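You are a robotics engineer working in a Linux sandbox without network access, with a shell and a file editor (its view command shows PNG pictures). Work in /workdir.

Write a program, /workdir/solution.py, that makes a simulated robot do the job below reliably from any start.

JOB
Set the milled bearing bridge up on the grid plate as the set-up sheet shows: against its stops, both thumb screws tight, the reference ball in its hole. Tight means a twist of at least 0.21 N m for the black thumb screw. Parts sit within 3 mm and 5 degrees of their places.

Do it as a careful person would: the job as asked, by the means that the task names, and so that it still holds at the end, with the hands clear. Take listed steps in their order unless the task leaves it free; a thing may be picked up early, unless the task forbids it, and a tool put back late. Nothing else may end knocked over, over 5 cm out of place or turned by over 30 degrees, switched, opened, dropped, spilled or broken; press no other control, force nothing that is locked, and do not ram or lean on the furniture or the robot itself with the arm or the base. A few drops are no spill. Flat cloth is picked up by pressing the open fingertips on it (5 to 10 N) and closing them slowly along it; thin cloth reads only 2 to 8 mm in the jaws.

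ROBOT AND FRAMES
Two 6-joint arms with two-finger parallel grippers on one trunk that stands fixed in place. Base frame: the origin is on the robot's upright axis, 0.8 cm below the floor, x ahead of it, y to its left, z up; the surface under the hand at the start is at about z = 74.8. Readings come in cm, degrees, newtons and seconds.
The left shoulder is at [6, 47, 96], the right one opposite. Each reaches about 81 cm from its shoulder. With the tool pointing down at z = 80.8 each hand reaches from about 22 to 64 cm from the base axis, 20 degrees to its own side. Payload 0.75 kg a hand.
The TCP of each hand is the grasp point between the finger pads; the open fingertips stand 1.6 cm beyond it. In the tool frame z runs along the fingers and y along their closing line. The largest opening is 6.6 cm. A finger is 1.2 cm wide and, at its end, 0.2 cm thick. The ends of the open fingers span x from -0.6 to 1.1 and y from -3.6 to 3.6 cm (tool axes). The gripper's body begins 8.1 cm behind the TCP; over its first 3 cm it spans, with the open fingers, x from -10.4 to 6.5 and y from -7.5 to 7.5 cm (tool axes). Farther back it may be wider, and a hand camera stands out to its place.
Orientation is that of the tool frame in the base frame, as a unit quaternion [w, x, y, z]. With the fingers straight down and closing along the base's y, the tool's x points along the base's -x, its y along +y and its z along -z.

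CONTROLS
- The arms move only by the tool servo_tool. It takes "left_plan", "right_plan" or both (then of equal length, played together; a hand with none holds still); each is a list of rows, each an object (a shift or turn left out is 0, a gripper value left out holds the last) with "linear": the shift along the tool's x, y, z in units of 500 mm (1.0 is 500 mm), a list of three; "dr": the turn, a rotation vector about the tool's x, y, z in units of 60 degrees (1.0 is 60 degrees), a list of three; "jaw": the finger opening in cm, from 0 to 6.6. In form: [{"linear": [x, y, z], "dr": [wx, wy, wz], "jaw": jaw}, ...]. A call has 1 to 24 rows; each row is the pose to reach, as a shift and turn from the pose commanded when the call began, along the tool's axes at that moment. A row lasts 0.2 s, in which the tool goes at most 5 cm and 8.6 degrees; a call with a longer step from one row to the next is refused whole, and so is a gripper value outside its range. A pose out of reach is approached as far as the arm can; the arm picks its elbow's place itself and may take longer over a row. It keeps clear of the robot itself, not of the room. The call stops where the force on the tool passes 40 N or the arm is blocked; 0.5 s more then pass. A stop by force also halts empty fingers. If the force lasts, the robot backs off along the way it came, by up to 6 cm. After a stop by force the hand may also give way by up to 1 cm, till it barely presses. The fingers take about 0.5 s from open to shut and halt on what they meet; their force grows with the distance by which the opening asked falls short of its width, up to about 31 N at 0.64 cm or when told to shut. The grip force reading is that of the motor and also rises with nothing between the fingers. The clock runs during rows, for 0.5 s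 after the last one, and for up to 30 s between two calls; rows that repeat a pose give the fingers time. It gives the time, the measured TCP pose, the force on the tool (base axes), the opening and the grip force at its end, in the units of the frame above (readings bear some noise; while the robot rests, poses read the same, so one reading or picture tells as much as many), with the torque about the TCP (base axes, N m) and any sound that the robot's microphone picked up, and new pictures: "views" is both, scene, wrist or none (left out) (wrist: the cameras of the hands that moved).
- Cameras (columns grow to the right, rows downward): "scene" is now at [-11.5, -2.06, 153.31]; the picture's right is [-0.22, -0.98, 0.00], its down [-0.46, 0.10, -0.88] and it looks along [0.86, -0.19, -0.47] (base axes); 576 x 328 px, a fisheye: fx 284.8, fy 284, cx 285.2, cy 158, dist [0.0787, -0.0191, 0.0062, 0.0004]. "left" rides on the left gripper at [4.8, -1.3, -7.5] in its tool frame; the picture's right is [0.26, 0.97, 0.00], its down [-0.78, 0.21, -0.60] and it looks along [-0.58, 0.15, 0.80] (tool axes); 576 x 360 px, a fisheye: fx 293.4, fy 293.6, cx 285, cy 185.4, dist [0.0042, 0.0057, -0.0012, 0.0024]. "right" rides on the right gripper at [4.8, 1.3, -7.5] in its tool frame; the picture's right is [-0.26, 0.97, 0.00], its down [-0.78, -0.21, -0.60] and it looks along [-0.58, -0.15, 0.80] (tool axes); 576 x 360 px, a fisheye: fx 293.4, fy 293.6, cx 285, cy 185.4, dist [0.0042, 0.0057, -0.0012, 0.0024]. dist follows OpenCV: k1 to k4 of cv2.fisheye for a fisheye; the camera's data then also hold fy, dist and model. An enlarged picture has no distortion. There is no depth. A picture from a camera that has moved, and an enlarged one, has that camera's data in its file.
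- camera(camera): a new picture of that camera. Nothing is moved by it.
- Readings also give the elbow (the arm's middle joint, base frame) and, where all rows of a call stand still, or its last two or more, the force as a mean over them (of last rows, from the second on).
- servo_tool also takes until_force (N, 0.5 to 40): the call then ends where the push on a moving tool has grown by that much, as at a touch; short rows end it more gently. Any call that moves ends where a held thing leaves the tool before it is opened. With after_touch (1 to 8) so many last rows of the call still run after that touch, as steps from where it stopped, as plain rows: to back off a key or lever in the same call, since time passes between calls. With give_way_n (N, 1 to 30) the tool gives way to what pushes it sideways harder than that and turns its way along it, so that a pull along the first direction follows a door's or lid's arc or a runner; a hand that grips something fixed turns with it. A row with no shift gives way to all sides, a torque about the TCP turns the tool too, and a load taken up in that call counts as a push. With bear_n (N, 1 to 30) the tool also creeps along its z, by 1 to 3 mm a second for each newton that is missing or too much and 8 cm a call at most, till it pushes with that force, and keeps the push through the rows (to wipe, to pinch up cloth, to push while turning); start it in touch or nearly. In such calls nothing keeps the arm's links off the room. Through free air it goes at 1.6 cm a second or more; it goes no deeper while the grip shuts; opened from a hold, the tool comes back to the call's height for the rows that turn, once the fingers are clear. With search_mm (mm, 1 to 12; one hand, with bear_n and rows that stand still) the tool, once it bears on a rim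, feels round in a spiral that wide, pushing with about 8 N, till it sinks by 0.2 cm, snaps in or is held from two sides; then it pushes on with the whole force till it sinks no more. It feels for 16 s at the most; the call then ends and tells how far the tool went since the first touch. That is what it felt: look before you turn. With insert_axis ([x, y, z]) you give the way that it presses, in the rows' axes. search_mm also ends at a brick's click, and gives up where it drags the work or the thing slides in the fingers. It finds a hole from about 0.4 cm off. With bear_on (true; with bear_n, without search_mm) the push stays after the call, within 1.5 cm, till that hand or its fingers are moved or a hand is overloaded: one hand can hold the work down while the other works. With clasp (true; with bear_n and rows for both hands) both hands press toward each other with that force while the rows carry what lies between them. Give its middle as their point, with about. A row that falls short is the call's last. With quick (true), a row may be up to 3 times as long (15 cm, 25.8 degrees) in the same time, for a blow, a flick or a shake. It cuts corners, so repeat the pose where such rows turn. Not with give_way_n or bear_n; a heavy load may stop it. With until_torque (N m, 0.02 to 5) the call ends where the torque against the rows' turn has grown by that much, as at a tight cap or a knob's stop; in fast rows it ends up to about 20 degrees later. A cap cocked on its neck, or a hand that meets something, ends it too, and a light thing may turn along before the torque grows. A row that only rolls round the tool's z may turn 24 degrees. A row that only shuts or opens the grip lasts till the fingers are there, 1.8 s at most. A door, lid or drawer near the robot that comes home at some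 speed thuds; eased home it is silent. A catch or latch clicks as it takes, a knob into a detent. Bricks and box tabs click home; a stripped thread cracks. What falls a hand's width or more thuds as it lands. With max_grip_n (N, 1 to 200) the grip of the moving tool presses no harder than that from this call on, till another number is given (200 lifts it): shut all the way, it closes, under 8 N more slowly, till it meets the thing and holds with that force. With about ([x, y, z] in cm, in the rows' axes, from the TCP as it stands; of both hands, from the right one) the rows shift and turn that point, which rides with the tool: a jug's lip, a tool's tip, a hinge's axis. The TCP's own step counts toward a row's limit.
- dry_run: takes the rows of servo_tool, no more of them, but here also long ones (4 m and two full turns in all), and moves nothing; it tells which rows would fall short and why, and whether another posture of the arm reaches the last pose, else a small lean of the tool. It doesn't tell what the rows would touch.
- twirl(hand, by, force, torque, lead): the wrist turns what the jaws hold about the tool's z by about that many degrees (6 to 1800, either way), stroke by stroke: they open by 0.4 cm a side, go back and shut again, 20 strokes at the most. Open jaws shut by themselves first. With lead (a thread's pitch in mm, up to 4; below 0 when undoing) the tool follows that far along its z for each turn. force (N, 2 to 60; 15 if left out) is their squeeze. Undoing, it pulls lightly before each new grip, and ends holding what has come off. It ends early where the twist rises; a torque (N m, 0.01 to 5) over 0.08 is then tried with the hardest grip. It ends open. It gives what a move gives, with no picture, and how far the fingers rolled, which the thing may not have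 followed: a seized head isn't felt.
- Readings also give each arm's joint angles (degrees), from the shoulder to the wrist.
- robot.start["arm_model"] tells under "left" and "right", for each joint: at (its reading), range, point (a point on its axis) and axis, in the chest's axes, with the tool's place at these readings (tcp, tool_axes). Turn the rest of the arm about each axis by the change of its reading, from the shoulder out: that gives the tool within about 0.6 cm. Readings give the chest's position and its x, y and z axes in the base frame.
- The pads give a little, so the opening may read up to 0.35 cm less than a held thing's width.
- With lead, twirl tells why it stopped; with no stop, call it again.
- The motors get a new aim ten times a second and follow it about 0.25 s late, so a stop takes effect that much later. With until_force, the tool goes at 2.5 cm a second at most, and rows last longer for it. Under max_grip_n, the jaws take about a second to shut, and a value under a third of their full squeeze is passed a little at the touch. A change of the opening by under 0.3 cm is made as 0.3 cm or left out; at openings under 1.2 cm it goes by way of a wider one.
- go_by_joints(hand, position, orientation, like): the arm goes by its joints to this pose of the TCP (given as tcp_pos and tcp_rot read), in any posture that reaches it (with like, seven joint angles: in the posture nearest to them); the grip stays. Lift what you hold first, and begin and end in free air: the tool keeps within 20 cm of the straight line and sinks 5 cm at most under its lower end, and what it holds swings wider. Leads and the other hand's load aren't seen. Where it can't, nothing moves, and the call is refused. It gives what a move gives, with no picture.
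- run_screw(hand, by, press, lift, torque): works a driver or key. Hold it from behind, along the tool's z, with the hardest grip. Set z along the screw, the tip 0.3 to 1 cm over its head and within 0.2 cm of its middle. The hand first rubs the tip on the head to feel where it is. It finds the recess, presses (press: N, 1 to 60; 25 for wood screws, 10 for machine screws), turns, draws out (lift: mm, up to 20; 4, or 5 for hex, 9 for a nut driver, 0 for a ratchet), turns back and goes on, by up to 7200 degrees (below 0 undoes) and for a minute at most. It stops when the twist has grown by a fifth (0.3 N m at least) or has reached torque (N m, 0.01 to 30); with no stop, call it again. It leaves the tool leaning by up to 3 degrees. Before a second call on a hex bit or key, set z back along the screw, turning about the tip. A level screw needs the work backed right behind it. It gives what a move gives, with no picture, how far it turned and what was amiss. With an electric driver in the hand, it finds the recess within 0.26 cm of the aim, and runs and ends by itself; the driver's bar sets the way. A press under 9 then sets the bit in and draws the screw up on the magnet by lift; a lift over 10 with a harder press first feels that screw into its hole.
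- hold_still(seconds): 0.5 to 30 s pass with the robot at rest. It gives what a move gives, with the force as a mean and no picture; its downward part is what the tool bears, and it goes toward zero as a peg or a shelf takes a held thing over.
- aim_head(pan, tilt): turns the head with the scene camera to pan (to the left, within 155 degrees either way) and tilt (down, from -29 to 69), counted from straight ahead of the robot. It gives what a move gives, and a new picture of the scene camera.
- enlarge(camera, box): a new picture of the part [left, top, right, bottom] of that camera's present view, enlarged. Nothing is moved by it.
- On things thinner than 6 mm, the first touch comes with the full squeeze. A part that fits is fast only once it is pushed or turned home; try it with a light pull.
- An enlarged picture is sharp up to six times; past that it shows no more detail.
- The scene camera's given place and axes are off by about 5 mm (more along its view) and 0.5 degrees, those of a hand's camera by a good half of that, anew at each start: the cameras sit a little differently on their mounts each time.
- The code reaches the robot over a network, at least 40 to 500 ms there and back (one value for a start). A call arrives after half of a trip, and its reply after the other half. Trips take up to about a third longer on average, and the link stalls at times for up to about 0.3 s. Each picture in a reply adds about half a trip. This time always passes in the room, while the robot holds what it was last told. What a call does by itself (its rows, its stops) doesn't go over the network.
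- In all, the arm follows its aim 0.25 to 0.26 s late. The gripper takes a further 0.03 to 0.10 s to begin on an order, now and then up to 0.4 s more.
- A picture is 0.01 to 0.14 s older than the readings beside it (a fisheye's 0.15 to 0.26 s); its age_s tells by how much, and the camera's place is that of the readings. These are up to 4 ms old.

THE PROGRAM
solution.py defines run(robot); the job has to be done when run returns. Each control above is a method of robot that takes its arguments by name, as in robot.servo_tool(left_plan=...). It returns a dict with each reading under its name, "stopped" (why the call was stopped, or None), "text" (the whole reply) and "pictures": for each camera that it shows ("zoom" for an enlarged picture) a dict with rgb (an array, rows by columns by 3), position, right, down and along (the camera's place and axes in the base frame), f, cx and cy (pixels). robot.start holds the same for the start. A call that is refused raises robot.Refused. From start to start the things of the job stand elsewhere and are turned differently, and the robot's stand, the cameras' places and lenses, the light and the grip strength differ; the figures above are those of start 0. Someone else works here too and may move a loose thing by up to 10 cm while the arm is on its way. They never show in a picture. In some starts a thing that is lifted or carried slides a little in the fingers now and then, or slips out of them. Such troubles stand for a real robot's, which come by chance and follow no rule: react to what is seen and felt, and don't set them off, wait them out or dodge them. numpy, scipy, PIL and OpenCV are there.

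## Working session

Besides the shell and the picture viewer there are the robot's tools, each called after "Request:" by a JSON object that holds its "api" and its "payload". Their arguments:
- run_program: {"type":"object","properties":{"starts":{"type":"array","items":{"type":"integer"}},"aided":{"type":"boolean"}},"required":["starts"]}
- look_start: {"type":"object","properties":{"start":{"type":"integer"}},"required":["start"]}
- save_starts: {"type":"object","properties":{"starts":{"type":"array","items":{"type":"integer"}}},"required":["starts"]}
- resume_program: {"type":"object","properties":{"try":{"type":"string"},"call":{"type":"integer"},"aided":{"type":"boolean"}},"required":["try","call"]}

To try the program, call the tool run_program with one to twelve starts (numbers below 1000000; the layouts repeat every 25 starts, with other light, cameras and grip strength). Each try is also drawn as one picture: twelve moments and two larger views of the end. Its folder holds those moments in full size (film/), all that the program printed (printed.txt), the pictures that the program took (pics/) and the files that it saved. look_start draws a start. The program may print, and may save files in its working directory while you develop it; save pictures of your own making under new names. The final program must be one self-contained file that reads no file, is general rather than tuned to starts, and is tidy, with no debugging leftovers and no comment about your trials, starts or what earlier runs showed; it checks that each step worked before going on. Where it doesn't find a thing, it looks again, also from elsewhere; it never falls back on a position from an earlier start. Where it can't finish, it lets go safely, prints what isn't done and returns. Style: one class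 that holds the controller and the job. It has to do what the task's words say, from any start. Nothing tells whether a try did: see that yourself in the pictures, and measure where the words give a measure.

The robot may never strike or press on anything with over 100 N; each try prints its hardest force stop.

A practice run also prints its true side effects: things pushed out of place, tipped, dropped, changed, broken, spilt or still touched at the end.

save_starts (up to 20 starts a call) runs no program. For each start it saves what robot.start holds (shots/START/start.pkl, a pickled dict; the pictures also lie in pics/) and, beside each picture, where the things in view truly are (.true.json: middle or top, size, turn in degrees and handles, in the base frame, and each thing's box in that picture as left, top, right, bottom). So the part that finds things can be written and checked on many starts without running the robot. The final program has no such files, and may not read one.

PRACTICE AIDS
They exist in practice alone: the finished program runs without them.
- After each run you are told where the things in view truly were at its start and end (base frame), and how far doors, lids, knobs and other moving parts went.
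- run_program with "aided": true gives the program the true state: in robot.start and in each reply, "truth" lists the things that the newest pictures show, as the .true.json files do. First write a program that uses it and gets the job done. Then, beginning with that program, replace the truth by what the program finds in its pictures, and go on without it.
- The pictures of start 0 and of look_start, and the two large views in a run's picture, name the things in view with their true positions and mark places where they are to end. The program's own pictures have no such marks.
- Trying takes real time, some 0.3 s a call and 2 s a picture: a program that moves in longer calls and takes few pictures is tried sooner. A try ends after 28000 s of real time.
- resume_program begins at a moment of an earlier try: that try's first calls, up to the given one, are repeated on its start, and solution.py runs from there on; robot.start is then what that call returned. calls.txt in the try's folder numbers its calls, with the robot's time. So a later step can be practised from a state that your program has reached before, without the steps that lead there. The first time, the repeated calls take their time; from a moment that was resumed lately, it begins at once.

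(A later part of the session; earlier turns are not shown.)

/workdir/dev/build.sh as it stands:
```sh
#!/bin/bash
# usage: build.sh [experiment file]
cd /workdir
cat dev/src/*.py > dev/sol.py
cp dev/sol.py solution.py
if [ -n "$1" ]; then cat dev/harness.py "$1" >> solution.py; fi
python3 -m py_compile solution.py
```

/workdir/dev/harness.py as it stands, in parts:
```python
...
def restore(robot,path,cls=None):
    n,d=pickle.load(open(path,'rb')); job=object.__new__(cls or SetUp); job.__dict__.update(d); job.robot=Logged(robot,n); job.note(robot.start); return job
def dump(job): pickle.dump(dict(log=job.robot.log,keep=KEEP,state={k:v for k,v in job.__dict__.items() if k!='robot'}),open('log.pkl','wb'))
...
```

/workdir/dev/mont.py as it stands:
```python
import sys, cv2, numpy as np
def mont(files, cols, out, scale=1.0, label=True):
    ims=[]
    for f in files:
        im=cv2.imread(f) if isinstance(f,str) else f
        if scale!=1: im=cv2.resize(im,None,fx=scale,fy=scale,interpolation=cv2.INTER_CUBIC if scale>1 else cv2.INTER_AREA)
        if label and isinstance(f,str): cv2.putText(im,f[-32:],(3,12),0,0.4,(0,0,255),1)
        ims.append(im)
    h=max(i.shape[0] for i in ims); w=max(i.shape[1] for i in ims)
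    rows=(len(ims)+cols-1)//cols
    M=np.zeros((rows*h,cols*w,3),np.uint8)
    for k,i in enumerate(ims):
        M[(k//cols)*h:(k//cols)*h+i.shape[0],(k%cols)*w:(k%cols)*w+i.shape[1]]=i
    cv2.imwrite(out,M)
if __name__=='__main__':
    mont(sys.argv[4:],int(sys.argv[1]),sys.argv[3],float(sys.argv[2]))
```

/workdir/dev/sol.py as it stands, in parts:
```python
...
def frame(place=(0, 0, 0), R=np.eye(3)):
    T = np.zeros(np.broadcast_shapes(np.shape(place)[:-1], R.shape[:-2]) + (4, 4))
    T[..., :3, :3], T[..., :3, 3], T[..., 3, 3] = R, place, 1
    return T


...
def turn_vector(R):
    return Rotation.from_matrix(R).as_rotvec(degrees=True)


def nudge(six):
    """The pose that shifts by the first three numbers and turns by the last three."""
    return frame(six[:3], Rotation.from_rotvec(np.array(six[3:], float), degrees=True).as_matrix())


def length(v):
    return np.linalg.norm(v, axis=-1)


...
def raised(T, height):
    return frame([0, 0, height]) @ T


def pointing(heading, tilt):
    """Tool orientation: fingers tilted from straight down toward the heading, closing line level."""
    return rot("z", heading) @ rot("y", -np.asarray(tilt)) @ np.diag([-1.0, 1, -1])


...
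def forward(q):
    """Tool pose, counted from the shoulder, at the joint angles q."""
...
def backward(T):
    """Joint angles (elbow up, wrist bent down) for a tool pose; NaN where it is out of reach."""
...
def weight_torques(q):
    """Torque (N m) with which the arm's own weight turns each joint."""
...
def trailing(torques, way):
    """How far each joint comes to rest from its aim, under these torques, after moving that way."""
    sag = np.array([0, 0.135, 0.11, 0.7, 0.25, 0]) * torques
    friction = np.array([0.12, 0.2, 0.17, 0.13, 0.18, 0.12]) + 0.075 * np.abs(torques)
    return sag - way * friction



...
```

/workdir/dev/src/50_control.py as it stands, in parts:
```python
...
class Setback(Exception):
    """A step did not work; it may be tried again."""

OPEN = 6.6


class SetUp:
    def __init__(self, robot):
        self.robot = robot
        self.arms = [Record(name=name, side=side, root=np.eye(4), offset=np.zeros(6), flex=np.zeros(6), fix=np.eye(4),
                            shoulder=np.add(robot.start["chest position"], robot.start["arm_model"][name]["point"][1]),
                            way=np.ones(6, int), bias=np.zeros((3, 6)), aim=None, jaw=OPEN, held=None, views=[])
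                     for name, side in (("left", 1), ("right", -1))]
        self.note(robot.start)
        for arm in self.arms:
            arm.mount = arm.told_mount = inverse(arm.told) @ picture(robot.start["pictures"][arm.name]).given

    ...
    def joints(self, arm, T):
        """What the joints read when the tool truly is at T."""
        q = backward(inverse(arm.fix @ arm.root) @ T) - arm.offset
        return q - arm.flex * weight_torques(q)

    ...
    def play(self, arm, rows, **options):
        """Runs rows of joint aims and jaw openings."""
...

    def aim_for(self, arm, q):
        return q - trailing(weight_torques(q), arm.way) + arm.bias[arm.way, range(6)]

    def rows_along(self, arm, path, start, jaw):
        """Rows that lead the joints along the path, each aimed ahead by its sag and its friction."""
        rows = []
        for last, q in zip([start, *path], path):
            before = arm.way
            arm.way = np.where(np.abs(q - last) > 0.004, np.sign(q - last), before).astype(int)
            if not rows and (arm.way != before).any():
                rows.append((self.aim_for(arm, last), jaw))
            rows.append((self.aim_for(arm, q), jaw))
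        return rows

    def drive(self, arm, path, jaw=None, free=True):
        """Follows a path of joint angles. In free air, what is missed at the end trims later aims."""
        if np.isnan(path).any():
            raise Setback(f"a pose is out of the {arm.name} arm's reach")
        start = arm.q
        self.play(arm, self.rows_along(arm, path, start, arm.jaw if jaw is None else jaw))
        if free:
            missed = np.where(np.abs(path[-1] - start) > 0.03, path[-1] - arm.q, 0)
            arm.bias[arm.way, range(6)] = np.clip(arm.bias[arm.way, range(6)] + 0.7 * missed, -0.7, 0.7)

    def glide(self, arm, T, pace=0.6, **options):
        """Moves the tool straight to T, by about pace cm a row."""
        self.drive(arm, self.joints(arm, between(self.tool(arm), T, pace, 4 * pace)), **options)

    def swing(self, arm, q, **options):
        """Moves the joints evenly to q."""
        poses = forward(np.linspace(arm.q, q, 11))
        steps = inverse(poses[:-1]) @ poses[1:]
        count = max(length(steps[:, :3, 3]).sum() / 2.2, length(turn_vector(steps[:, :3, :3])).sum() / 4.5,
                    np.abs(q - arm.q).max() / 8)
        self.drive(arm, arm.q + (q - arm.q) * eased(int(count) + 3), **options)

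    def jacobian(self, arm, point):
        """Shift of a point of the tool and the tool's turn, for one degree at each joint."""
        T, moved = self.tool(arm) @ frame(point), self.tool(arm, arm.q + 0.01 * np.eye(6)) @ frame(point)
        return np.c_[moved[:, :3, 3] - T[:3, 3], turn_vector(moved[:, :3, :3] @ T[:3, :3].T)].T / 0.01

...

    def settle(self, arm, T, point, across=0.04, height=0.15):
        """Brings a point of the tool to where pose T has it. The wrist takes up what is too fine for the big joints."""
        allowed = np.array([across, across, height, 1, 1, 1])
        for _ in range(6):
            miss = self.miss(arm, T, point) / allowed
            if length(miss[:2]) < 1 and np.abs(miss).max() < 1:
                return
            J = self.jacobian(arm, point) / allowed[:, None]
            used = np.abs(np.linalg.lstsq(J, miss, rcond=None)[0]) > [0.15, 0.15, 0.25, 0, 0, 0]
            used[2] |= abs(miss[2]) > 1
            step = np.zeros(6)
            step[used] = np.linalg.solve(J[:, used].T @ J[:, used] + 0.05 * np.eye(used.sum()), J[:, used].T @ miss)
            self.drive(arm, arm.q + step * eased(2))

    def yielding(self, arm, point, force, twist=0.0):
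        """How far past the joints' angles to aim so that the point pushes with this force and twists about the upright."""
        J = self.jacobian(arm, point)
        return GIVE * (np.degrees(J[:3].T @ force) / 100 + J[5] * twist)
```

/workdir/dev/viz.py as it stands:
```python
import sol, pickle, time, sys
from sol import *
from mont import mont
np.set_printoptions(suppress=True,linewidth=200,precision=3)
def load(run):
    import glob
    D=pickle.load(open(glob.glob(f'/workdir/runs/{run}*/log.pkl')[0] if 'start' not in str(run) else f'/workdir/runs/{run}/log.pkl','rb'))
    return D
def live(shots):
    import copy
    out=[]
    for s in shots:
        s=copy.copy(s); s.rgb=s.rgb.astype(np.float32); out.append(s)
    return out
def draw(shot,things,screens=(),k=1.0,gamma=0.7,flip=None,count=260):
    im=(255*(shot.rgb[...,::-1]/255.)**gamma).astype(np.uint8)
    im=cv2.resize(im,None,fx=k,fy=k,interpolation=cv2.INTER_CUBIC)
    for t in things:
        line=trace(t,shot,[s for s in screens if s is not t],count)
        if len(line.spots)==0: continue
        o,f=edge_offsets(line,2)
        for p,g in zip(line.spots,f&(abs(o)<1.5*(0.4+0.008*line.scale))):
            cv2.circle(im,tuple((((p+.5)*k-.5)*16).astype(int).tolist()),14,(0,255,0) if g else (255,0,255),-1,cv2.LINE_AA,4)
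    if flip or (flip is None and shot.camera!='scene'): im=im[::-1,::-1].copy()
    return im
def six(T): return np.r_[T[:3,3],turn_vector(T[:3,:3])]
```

```bash
cd /workdir && cat > /tmp/a.py <<'E'
import sys; sys.path.insert(0,'/workdir/dev')
from viz import *
np.set_printoptions(precision=3)
log=load('010')['log'][:36]+[]
S=pickle.load(open('runs/015_start1/steps.pkl','rb'))
print(open('runs/015_start1/calls.txt').read()[:1500])
sh=np.array([5.98,-47,96])
def Rq(q): return Rotation.from_quat([*q[1:],q[0]]).as_matrix()
for run in ('011','012','014'):
 log=load('010')['log'][:36]+load(run)['log']
 for mode in ('none','row','call'):
  for st in (np.degrees(0.01),0.5,0.6):
    E={};C={};q={};err=[]
    for l in log:
        if l['name']=='go_by_joints':
            h=l['kw']['hand']; E[h]=C[h]=frame(l['kw']['position'],Rq(l['kw']['orientation']))
        elif l['name']=='servo_tool':
            h='left' if 'left_plan' in l['kw'] else 'right'; C0=C[h]; pq=q[h]
            for p in l['kw'][h+'_plan']:
                T=E[h]@nudge(np.r_[np.array(p['linear'])*50,np.array(p['dr'])*60]); B=C[h] if mode=='row' else C0
                C[h]=frame(B[:3,3]+(T[:3,3]-B[:3,3]).round(1),nudge(np.r_[0,0,0,np.round(turn_vector(T[:3,:3]@B[:3,:3].T)/st)*st])[:3,:3]@B[:3,:3]) if mode!='none' else T
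                a=backward(frame(-sh*[1,-1 if h=='left' else 1,1])@C[h]); tq=weight_torques(a)
                pq=np.clip(pq,a+trailing(tq,1),a+trailing(tq,-1))
            E[h]=T
        else: continue
        q[h]=backward(frame(np.array(l['r'][h+'_tcp_pos'])-sh*[1,-1 if h=='left' else 1,1],Rq(l['r'][h+'_tcp_rot'])))
        if l['name']=='servo_tool': err.append(pq-q[h])
    err=np.array(err); print(run,mode,'%.2f'%st,np.std(err[:16],0),np.median(abs(err[16:50]),0)*1.48)
    if mode=='none': break
E
python3 /tmp/a.py
```

```text
1 1.5 s go_by_joints
2 3.3 s go_by_joints
3 9.1 s servo_tool
4 11.3 s servo_tool
5 11.7 s camera
6 16.7 s servo_tool
7 17.0 s camera
8 22.9 s servo_tool
9 23.2 s camera
10 26.7 s servo_tool
11 27.1 s camera
12 32.0 s servo_tool
13 32.3 s camera
14 38.2 s servo_tool
15 38.6 s camera
16 43.4 s servo_tool
17 43.7 s camera
18 50.7 s servo_tool
19 53.3 s servo_tool
20 59.0 s servo_tool
21 60.6 s servo_tool
22 60.9 s camera
23 65.9 s servo_tool
24 66.2 s camera
25 71.1 s servo_tool
26 71.4 s camera
27 75.8 s servo_tool
28 76.1 s camera
29 79.9 s servo_tool
30 80.2 s camera
31 87.1 s servo_tool
32 87.4 s camera
33 91.3 s servo_tool
34 91.6 s camera
35 98.4 s servo_tool
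36 100.5 s servo_tool
37 106.1 s servo_tool
38 108.4 s servo_tool
39 109.4 s servo_tool
40 110.5 s servo_tool
41 111.5 s servo_tool
42 112.5 s servo_tool
43 113.5 s servo_tool
44 114.6 s servo_tool
45 115.6 s servo_tool
46 116.7 s servo_tool
47 117.8 s servo_tool
48 118.8 s servo_tool
49 119.8 s servo_tool
50 120.8 s servo_tool
51 121.9 s servo_tool
52 122.9 s servo_tool
53 123.9 s servo_tool
54 124.9 s servo_tool
55 126.0 s servo_tool
56 127.0 s servo_tool
57 128.0 s servo_tool
58 129.1 s servo_tool
59 130.1 s servo_tool
60 131.1 s servo_tool
61 132.1 s servo_tool
62 133.2 s servo_tool
63 134.2 s servo_tool
64 135.2 s servo_tool
65 136.2 s servo_tool
66 137.3 s servo_tool
67 138.3 s servo_tool
68 139.3 s servo_tool
69 140.4 s servo_tool
70 141.5 s servo_tool
71 142.5 s servo_tool
72 143.7 s servo_tool
73 145.0 s serv
011 none 0.57 [0.177 0.36  0.507 0.188 0.236 0.272] [0.047 0.185 0.257 0.338 0.171 0.42 ]
011 row 0.57 [0.142 0.404 0.628 0.198 0.409 0.251] [0.073 0.152 0.224 0.492 0.243 0.581]
011 row 0.50 [0.185 0.394 0.625 0.209 0.445 0.318] [0.049 0.141 0.282 0.628 0.276 0.526]
011 row 0.60 [0.183 0.403 0.693 0.272 0.565 0.412] [0.047 0.159 0.2   0.564 0.279 0.757]
011 call 0.57 [0.175 0.318 0.464 0.185 0.34  0.327] [0.055 0.184 0.335 0.465 0.281 0.66 ]
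011 call 0.50 [0.189 0.419 0.653 0.271 0.447 0.403] [0.045 0.144 0.254 0.483 0.203 0.422]
011 call 0.60 [0.19  0.365 0.752 0.27  0.498 0.431] [0.055 0.135 0.311 0.651 0.156 0.512]
012 none 0.57 [0.177 0.36  0.507 0.188 0.236 0.272] [0.101 0.188 0.219 0.283 0.292 0.437]
012 row 0.57 [0.142 0.404 0.628 0.198 0.409 0.251] [0.081 0.192 0.313 0.468 0.284 0.477]
012 row 0.50 [0.185 0.394 0.625 0.209 0.445 0.318] [0.104 0.19  0.298 0.36  0.334 0.412]
012 row 0.60 [0.183 0.403 0.693 0.272 0.565 0.412] [0.123 0.208 0.313 0.454 0.389 0.555]
012 call 0.57 [0.175 0.318 0.464 0.185 0.34  0.327] [0.127 0.172 0.32  0.316 0.382 0.449]
012 call 0.50 [0.189 0.419 0.653 0.271 0.447 0.403] [0.071 0.155 0.33  0.479 0.38  0.462]
012 call 0.60 [0.19  0.365 0.752 0.27  0.498 0.431] [0.06  0.2   0.313 0.365 0.373 0.337]
014 none 0.57 [0.177 0.36  0.507 0.188 0.236 0.272] [0.168 0.266 0.188 0.211 0.23  0.313]
014 row 0.57 [0.142 0.404 0.628 0.198 0.409 0.251] [0.171 0.262 0.262 0.316 0.354 0.312]
014 row 0.50 [0.185 0.394 0.625 0.209 0.445 0.318] [0.144 0.294 0.239 0.159 0.347 0.286]
014 row 0.60 [0.183 0.403 0.693 0.272 0.565 0.412] [0.162 0.312 0.31  0.335 0.326 0.371]
014 call 0.57 [0.175 0.318 0.464 0.185 0.34  0.327] [0.135 0.278 0.281 0.313 0.282 0.325]
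014 call 0.50 [0.189 0.419 0.653 0.271 0.447 0.403] [0.182 0.275 0.3   0.286 0.313 0.276]
014 call 0.60 [0.19  0.365 0.752 0.27  0.498 0.431] [0.15  0.27  0.308 0.181 0.293 0.381]
```

```bash
cd /workdir && python3 - <<'E'
p='dev/src/50_control.py'; s=open(p).read()
i=s.index('    def aim_for('); j=s.index('    def glide(')
s=s[:i]+'''    def rows_along(self, arm, path, start, jaw):
        """Rows that lead the joints along the path, each aimed ahead by its sag and its friction."""
        if np.isnan(path).any():
            raise Setback(f"a pose is out of the {arm.name} arm's reach")
        path = np.vstack([start, path])
        steps = np.diff(path, axis=0)
        ways = np.clip(steps / (0.03 * np.abs(steps).max(1, keepdims=True) + 1e-6), -1, 1)
        return [(aim, jaw) for aim in path - trailing(weight_torques(path), np.vstack([ways[0], ways]))]

    def drive(self, arm, path, jaw=None):
        self.play(arm, self.rows_along(arm, path, arm.q, arm.jaw if jaw is None else jaw))
        self.trim(arm, np.zeros(6), arm.q)

    def trim(self, arm, bias, before):
        """Notes how far the motors' true aims lie from the known ones, by where the joints came to rest in free air."""
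        torques = weight_torques(arm.q)
        least, most = (arm.q - trailing(torques, way) - arm.aim for way in (-1, 1))
        arm.bias = np.clip(bias + np.where(np.abs(arm.q - before) > 0.1, 9 * np.sign(arm.q - before), 0), least, most)

'''+s[j:]
i=s.index('    def settle('); j=s.index('    def yielding(')
s=s[:i]+'''    def inch(self, arm, T, point, free=True):
        """One small move: of the whole steps that the controller makes, the one that brings the point nearest to T's."""
        J, torques = self.jacobian(arm, point), weight_torques(arm.q)
        wanted = self.joints(arm, T) - arm.q
        if np.isnan(wanted).any():
            raise Setback(f"a pose is out of the {arm.name} arm's reach")
        ahead, behind = trailing(torques, 1) + arm.bias - arm.q, trailing(torques, -1) + arm.bias - arm.q
        ideal = np.where(np.abs(wanted) < [0.02, 0.15, 0.1, 0.05, 0.05, 0.05], arm.aim, wanted - np.where(wanted > 0, ahead, behind))
        now, then = forward(arm.aim), forward(ideal)
        middle = np.r_[then[:3, 3] - now[:3, 3], turn_vector(then[:3, :3] @ now[:3, :3].T)]
        steps = (np.round(middle / LEAST_STEP) + list(product((-1, 0, 1), repeat=6))) * LEAST_STEP
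        aims = backward(frame(now[:3, 3] + steps[:, :3], Rotation.from_rotvec(steps[:, 3:], degrees=True).as_matrix() @ now[:3, :3]))
        moves = np.clip(0, aims + ahead, aims + behind)
        cost = length((moves - wanted) @ J.T / [0.03, 0.03, 0.1, 1, 1, 1]) + 0.3 * length(aims - arm.aim)
        before = arm.q
        self.play(arm, [(aims[np.nanargmin(cost)], arm.jaw)])
        if free:
            self.trim(arm, arm.bias, before)

    def settle(self, arm, T, point, across=0.05, height=0.15):
        """Brings a point of the tool to where pose T has it."""
        for attempt in range(8):
            miss = self.miss(arm, T, point) / (1 + attempt / 7)
            if length(miss[:2]) < across and abs(miss[2]) < height and length(miss[3:]) < 1.2:
                return
            self.inch(arm, T, point)

'''+s[j:]
s=s.replace("way=np.ones(6, int), bias=np.zeros((3, 6))","bias=np.zeros(6)").replace("OPEN = 6.6","OPEN = 6.6\nLEAST_STEP = np.array([0.1] * 3 + [np.degrees(0.01)] * 3)       # the arm's aim moves in such steps, along the base's axes")
open(p,'w').write(s)
E
cat > dev/e4.py <<'E'
def run(robot):
    job=restore(robot,'/workdir/runs/010_start1/cp_cal.pkl'); L,R=job.arms; rng=np.random.default_rng(1); out=[]
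    try:
        a=R; pt=np.array([1.5,0,2.5])
        for T0 in (frame([3,0,10],pointing(125,38)),frame([-7.5,0,10],pointing(130,45)),frame([24,0,10],pointing(180,10)),frame([25,-15,10],pointing(150,42))):
            job.swing(a,job.joints(a,raised(T0,3)))
            for k in range(5):
                T=frame(np.r_[rng.normal(size=2)*.4,0])@T0
                job.glide(a,raised(T,4),1.5); job.glide(a,raised(T,0.5)); o=[job.miss(a,raised(T,.5),pt)[:3]]
                for i in range(4): job.inch(a,T,pt); o.append(job.miss(a,T,pt)[:3])
                job.inch(a,raised(T,-.6),pt); o.append(job.miss(a,raised(T,-.6),pt)[:3]); o=np.array(o)
                print(length(o[:,:2]),o[:,2],length(a.wrench[:3]).round())
    except Exception: print(traceback.format_exc())
    dump(job)
E
dev/build.sh dev/e4.py
```

```text
(no output)
```

Request:
{"api": "resume_program", "payload": {"try": "runs/010_start1", "call": 36}}

```text
start 1: the program ran to its end; ended at 313 s after 145 calls; force stops 0; side effects: none; picture: runs/016_start1/film.png
truly, at the start (base frame, cm): blue support middle [49.4, 29.9, 75.6], turned -83.0 degrees; red stop pin middle [49.9, 25.8, 76.6], turned -83.0 degrees; blue support middle [50.5, 21.6, 75.6], turned -83.0 degrees; red stop pin middle [54.2, 30.5, 76.6], turned -83.0 degrees; blue support middle [54.7, 26.4, 75.6], turned -83.0 degrees; red stop pin middle [55.2, 22.2, 76.6], turned -83.0 degrees; reference ball middle [55.7, 18.0, 77.6], turned -83.0 degrees; milled bearing bridge middle [47.7, -35.0, 75.0], turned -89.0 degrees; yellow clamp middle [60.3, -26.6, 76.7], turned -83.0 degrees; yellow clamp middle [65.6, -25.9, 76.7], turned -83.0 degrees; black thumb screw middle [61.7, -37.8, 77.5], turned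 -83.0 degrees; black thumb screw middle [67.0, -37.2, 77.5], turned -83.0 degrees; set-up sheet middle [76.9, 23.3, 86.6], turned -83.0 degrees
truly, at the end (base frame, cm): blue support middle [50.5, 21.6, 75.6], turned -83.0 degrees; red stop pin middle [54.2, 30.5, 76.6], turned -83.0 degrees; blue support middle [54.7, 26.4, 75.6], turned -83.0 degrees; red stop pin middle [55.2, 22.2, 76.6], turned -83.0 degrees; reference ball middle [55.7, 18.0, 77.6], turned -83.0 degrees; milled bearing bridge middle [47.7, -35.0, 75.0], turned -89.0 degrees; yellow clamp middle [60.3, -26.6, 76.7], turned -83.0 degrees; yellow clamp middle [65.6, -25.9, 76.7], turned -83.0 degrees; black thumb screw middle [61.7, -37.8, 77.5], turned -83.0 degrees; black thumb screw middle [67.0, -37.2, 77.5], turned -83.0 degrees; leaflet middle [84.5, -24.0, 86.6], turned -73.0 degrees
[0.1  0.05 0.22 0.28 0.17 0.38] [ 0.03  0.2  -0.13  0.38 -0.11 -0.26] 4.0
[0.08 0.2  0.12 0.31 0.05 0.28] [ 0.01  0.03 -0.   -0.19  0.19 -0.01] 6.0
[0.04 0.03 0.17 0.06 0.15 0.14] [ 0.   -0.   -0.08  0.03  0.15  0.02] 6.0
[0.07 0.11 0.13 0.24 0.05 0.17] [ 0.08  0.2  -0.2   0.35 -0.15 -0.15] 11.0
[0.12 0.01 0.13 0.1  0.15 0.15] [ 0.19  0.11  0.16  0.15  0.14 -0.03] 11.0
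[0.16 0.07 0.32 0.02 0.25 0.05] [ 0.14 -0.19  0.85 -0.25 -0.41 -0.07] 4.0
[0.06 0.01 0.17 0.07 0.17 0.28] [ 0.39  0.22  0.37  0.03 -0.33 -0.94] 15.0
[0.17 0.05 0.12 0.43 0.26 0.3 ] [ 0.43  0.    0.14 -0.53  0.5  -0.64] 17.0
[0.07 0.1  0.18 0.17 0.09 0.21] [ 0.34 -0.08 -0.09  0.31  0.31  1.6 ] 24.0
[0.18 0.22 0.39 0.12 0.1  0.25] [ 0.3  -0.07  0.84 -0.18 -0.35 -0.09] 24.0
[0.08 0.11 0.12 0.24 0.3  0.12] [ 0.08  0.11  0.19  0.22 -0.38  0.28] 25.0
[0.11 0.08 0.07 0.31 0.14 0.38] [ 0.07  0.11 -0.03 -0.13 -0.1   0.43] 6.0
[0.09 0.09 0.15 0.21 0.26 0.06] [ 0.1   0.05  0.23 -0.62 -0.09  0.17] 6.0
[0.04 0.09 0.16 0.12 0.14 0.14] [-0.02  0.05  0.05 -0.02 -0.07  0.19] 5.0
[0.08 0.05 0.09 0.03 0.17 0.53] [ 0.14  0.32  0.08 -0.15 -0.11 -0.41] 21.0
[0.04 0.13 0.1  0.08 0.02 0.14] [ 0.13  0.2  -0.12 -0.03  0.02  0.13] 8.0
[0.08 0.05 0.17 0.12 0.17 0.19] [ 0.2   0.31  0.15 -0.17 -0.16 -0.2 ] 5.0
[0.11 0.02 0.07 0.13 0.06 0.13] [ 0.03  0.01  0.02 -0.12 -0.06  0.19] 5.0
[0.06 0.06 0.06 0.09 0.05 0.02] [-0.02  0.16  0.21  0.13  0.06 -0.06] 9.0
[0.07 0.16 0.21 0.16 0.28 0.05] [ 0.02 -0.01  0.07  0.14  0.01 -0.13] 5.0
```

```bash
cd /workdir && sed -i "s/for run in ('011','012','014')/for run in ('016',)/; s/    if (run=='011'.*/    if 39<=n<=58 or 76<=n<=100:/" dev/an6.py && python3 dev/an6.py
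```

```text
016 39 3 -0.54 -0.29 -1.34 | -2.15 -0.24 -1.04 | -1.60 -1.44 -0.57 |  0.11  0.08  2.04 |  2.30  1.73  0.65 | -0.24 -0.39 -2.49
016 40 8  0.08 -0.08 -0.04 |  4.56  2.32  1.28 |  3.13  2.95 -0.26 |  0.65  0.90  0.16 | -5.16 -5.31  1.31 | -0.79 -0.90 -1.55
016 41 1  0.18 -0.02  1.59 |  0.64  0.86  1.05 | -0.65 -0.43 -0.70 |  0.01  0.11 -0.58 | -0.80 -0.10 -1.66 |  0.16  0.05 -0.63
016 42 1 -0.07 -0.00  1.07 | -2.08 -0.05 -1.03 |  0.02 -0.33 -0.01 | -0.16 -0.17 -0.51 | -0.01 -0.16 -0.98 | -0.02 -0.36  2.24
016 43 1  0.08  0.07  1.16 |  0.03 -0.04 -0.97 |  1.01  0.70  0.59 |  0.51  0.23  1.58 |  1.10  0.34  2.26 |  0.72  0.86  1.06
016 44 1 -0.14  0.06 -0.52 | -0.00  0.01 -0.98 | -1.46 -0.64 -0.98 | -0.46 -0.22 -0.21 | -0.67 -0.27  0.56 | -0.80 -0.58 -0.74
016 45 1 -0.26 -0.02 -2.55 |  2.50 -0.03  1.62 |  1.07  0.63 -0.12 |  1.49  1.15  2.27 |  0.23  0.29  0.30 | -0.99 -0.94 -1.16
016 46 5  0.85  0.26  2.41 | -7.25 -4.71 -1.03 | -0.08 -0.02 -0.20 | -2.63 -2.14 -1.35 |  3.86  4.02 -0.37 |  2.52  2.06  2.66
016 47 9 -0.00  0.29 -0.00 |  4.63  2.50  1.19 |  3.05  2.81  0.23 |  0.92  0.02  5.40 | -5.17 -5.32  0.26 | -1.01  0.09 -6.49
016 48 1 -0.21  0.04 -2.10 |  0.56  0.61  1.14 | -0.50 -0.11 -0.54 |  0.52  0.83  3.01 | -0.85 -0.45 -1.47 | -0.59 -1.11 -2.15
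016 49 1 -0.12 -0.18 -1.61 | -0.09 -0.02  1.08 |  0.41  0.17 -0.07 | -0.58 -0.32  1.09 |  0.03 -0.57  1.09 |  0.13  0.25 -3.16
016 50 1  0.29 -0.01  0.88 | -0.16  0.44  0.46 | -1.18 -1.40  0.37 |  0.24  0.03  2.59 |  0.97  1.31 -0.34 |  0.33  0.06 -0.96
016 51 1  0.11  0.02  1.62 | -2.35 -0.24 -1.75 |  2.15  1.27  2.07 | -0.48  0.15 -2.17 | -1.06 -1.10 -0.19 |  0.31  0.09  0.84
016 52 1  0.22  0.42 -0.07 |  2.16 -0.10  0.60 |  0.36  0.92  0.99 | -1.28 -1.52 -0.28 | -0.56 -0.64  0.14 |  0.89  1.01 -0.11
016 53 6 -1.12 -1.11 -0.12 | -3.69 -2.29 -0.85 | -6.30 -5.11 -1.27 |  1.45  1.43 -0.16 |  7.62  7.32  1.42 | -1.15 -1.45  2.42
016 54 8  0.21  0.17  0.23 |  4.58  2.73  1.08 |  3.10  2.09  0.63 |  0.69  0.01  4.99 | -5.16 -4.80 -0.12 | -0.83 -0.05 -4.07
016 55 1 -0.15  0.04 -1.33 |  0.46  0.40  1.15 |  0.15  0.24  0.45 |  0.26  0.01  6.87 | -0.60 -0.64  0.08 | -0.37  0.00 -7.13
016 56 1  0.03 -0.03 -0.89 | -0.00  0.16  0.98 | -1.06 -0.39 -0.86 |  0.09  0.87  0.98 |  0.26  0.14  0.60 |  0.01 -0.63 -1.77
016 57 1 -0.06 -0.03 -1.18 | -0.04 -0.02  0.97 |  1.18  0.18  1.07 | -0.79 -0.19 -3.45 |  0.00  0.03  0.49 |  0.29 -0.12  1.63
016 58 1 -0.20 -0.32 -0.15 | -0.05  0.04  0.87 |  0.06  0.17  0.85 |  1.02  0.94 -2.92 | -0.34 -0.16 -0.27 | -0.77 -1.04  3.89
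016 76 9  0.04 -0.00 -1.44 |  4.30  2.30  0.63 |  3.51  2.80  2.00 |  0.29  0.34  0.26 | -5.13 -5.02 -1.91 | -0.35 -0.33 -1.12
016 77 1  0.07 -0.04 -0.46 | -0.01  0.25  0.38 |  0.60 -0.23  3.56 | -0.91 -0.36 -3.92 | -0.60  0.14 -4.98 |  1.23  0.62  3.90
016 78 1  0.01  0.07 -0.99 | -2.16 -0.27 -1.44 |  1.73  2.46  2.21 | -0.07 -0.46 -0.91 | -1.19 -1.98 -1.70 |  0.05  0.43  0.75
016 79 1  0.01 -0.04 -0.58 | -0.16 -0.48 -1.14 | -2.19 -0.83 -0.32 |  0.29  0.32 -1.21 |  1.14  0.56  0.73 | -0.94 -0.97  0.96
016 80 1 -0.14  0.02 -1.91 |  2.38  0.06  1.09 | -0.03  0.03 -0.44 |  0.24 -0.10  1.43 | -0.73 -1.00  1.85 | -0.29  0.03 -1.70
016 81 1  0.02 -0.10 -0.95 |  0.72  0.62  1.19 |  0.13  0.05 -0.29 |  0.29  0.59 -0.92 |  0.75  0.47  3.03 |  0.77  0.18  3.22
016 82 6  0.65  0.46  0.60 | -5.19 -2.95 -0.97 | -3.52 -3.07 -1.12 | -0.87 -1.11  0.92 |  5.62  5.75  2.48 |  0.45  1.07 -1.93
016 83 8 -0.18 -0.04 -0.56 |  4.31  2.64  0.64 |  3.50  2.24  1.19 |  0.49  0.62 -0.10 | -5.13 -4.28 -1.04 | -0.51 -1.10  2.96
016 84 1 -0.17 -0.16 -0.65 |  0.52  0.49  0.67 | -0.62 -0.37  0.73 |  0.77  0.81 -0.43 | -0.31 -0.01 -2.30 | -0.49 -0.51  3.09
016 85 1  0.15 -0.01  0.66 | -2.27 -0.20 -1.32 |  1.17  0.55  1.87 | -0.24  0.01 -2.30 |  0.30 -0.05 -0.86 |  0.29  0.59  0.60
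016 86 1  0.09 -0.01  1.44 | -0.17 -0.36 -1.13 | -0.23  0.36  0.78 |  0.15 -0.15 -0.04 | -0.80 -0.63 -1.55 | -0.78 -0.58 -1.07
016 87 1 -0.04 -0.01  1.18 | -0.06  0.11 -1.29 | -1.01 -0.72  0.23 |  0.22  0.13  0.67 |  0.24  0.22 -1.48 |  0.76  0.36  2.22
016 88 1  0.09  0.13  0.90 |  0.75  0.03 -0.61 |  0.83  0.12  1.55 | -0.62 -0.62  0.67 | -0.35 -0.59 -0.48 |  0.32  0.74 -1.36
016 89 5 -0.45 -0.38  0.32 | -2.44 -2.37 -0.69 | -4.88 -2.81 -2.28 | -0.48  0.30 -5.36 |  6.68  5.80  3.16 | -0.22 -1.00  5.07
016 90 8  0.24  0.12  1.31 |  4.27  2.69  0.84 |  3.58  2.06  0.53 |  0.26 -0.33 -0.87 | -5.16 -4.08 -1.35 | -0.07  0.57 -0.34
016 91 1 -0.10  0.03  0.26 |  0.37  0.19  1.00 | -0.13 -0.01  0.30 |  0.67 -0.17  5.51 | -0.65 -0.68 -1.23 | -0.35  0.19 -4.87
016 92 1  0.04 -0.06  1.15 | -0.14  0.02  0.85 |  0.29  0.12  0.60 |  0.48  0.94  2.02 |  0.25  0.11 -0.64 | -0.08 -0.38 -2.41
016 93 1 -0.05  0.09  0.03 | -0.21  0.11  0.55 | -0.92 -0.83  0.44 | -0.51 -0.05 -1.43 | -0.88 -0.62 -1.72 |  0.07 -0.54  2.67
016 94 1 -0.18 -0.05 -1.08 | -0.02  0.01  0.51 |  1.55  1.04  1.39 | -0.23 -0.36 -0.43 |  1.31  0.79  0.41 | -0.18  0.17 -0.25
016 95 1  0.23  0.04  0.51 |  0.55  0.43  0.63 | -1.65 -1.30  0.74 | -0.11 -0.75  4.49 | -0.91 -0.37 -1.84 | -0.47  0.13 -5.24
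016 96 5  0.04 -0.02  1.02 | -6.24 -4.95 -0.63 |  1.19  1.78 -0.34 | -0.31  0.61 -2.61 |  4.67  3.84  1.58 |  1.34  0.26  3.71
016 97 8  0.02  0.05  0.79 |  4.37  3.12  0.58 |  2.32  1.18  1.77 |  0.01 -0.38  0.44 | -5.09 -4.09 -2.61 | -0.39  0.33 -2.29
016 98 1  0.10  0.08  0.96 |  0.02 -0.10  0.70 |  0.74  0.78  1.71 |  0.12 -0.12  2.23 | -1.16 -1.49 -1.23 | -0.73 -0.56 -3.69
016 99 1 -0.38 -0.04 -1.88 | -0.06  0.03  0.61 | -1.04 -0.41  0.52 |  1.12  1.04  2.77 |  1.07  1.05 -1.19 |  0.74  0.39 -0.77
016 100 1  0.08  0.04 -1.56 |  0.11 -0.00  0.72 |  0.95  0.83  0.74 | -0.94 -0.47 -0.81 | -0.63 -0.90 -0.05 | -0.40 -0.38 -0.97
```

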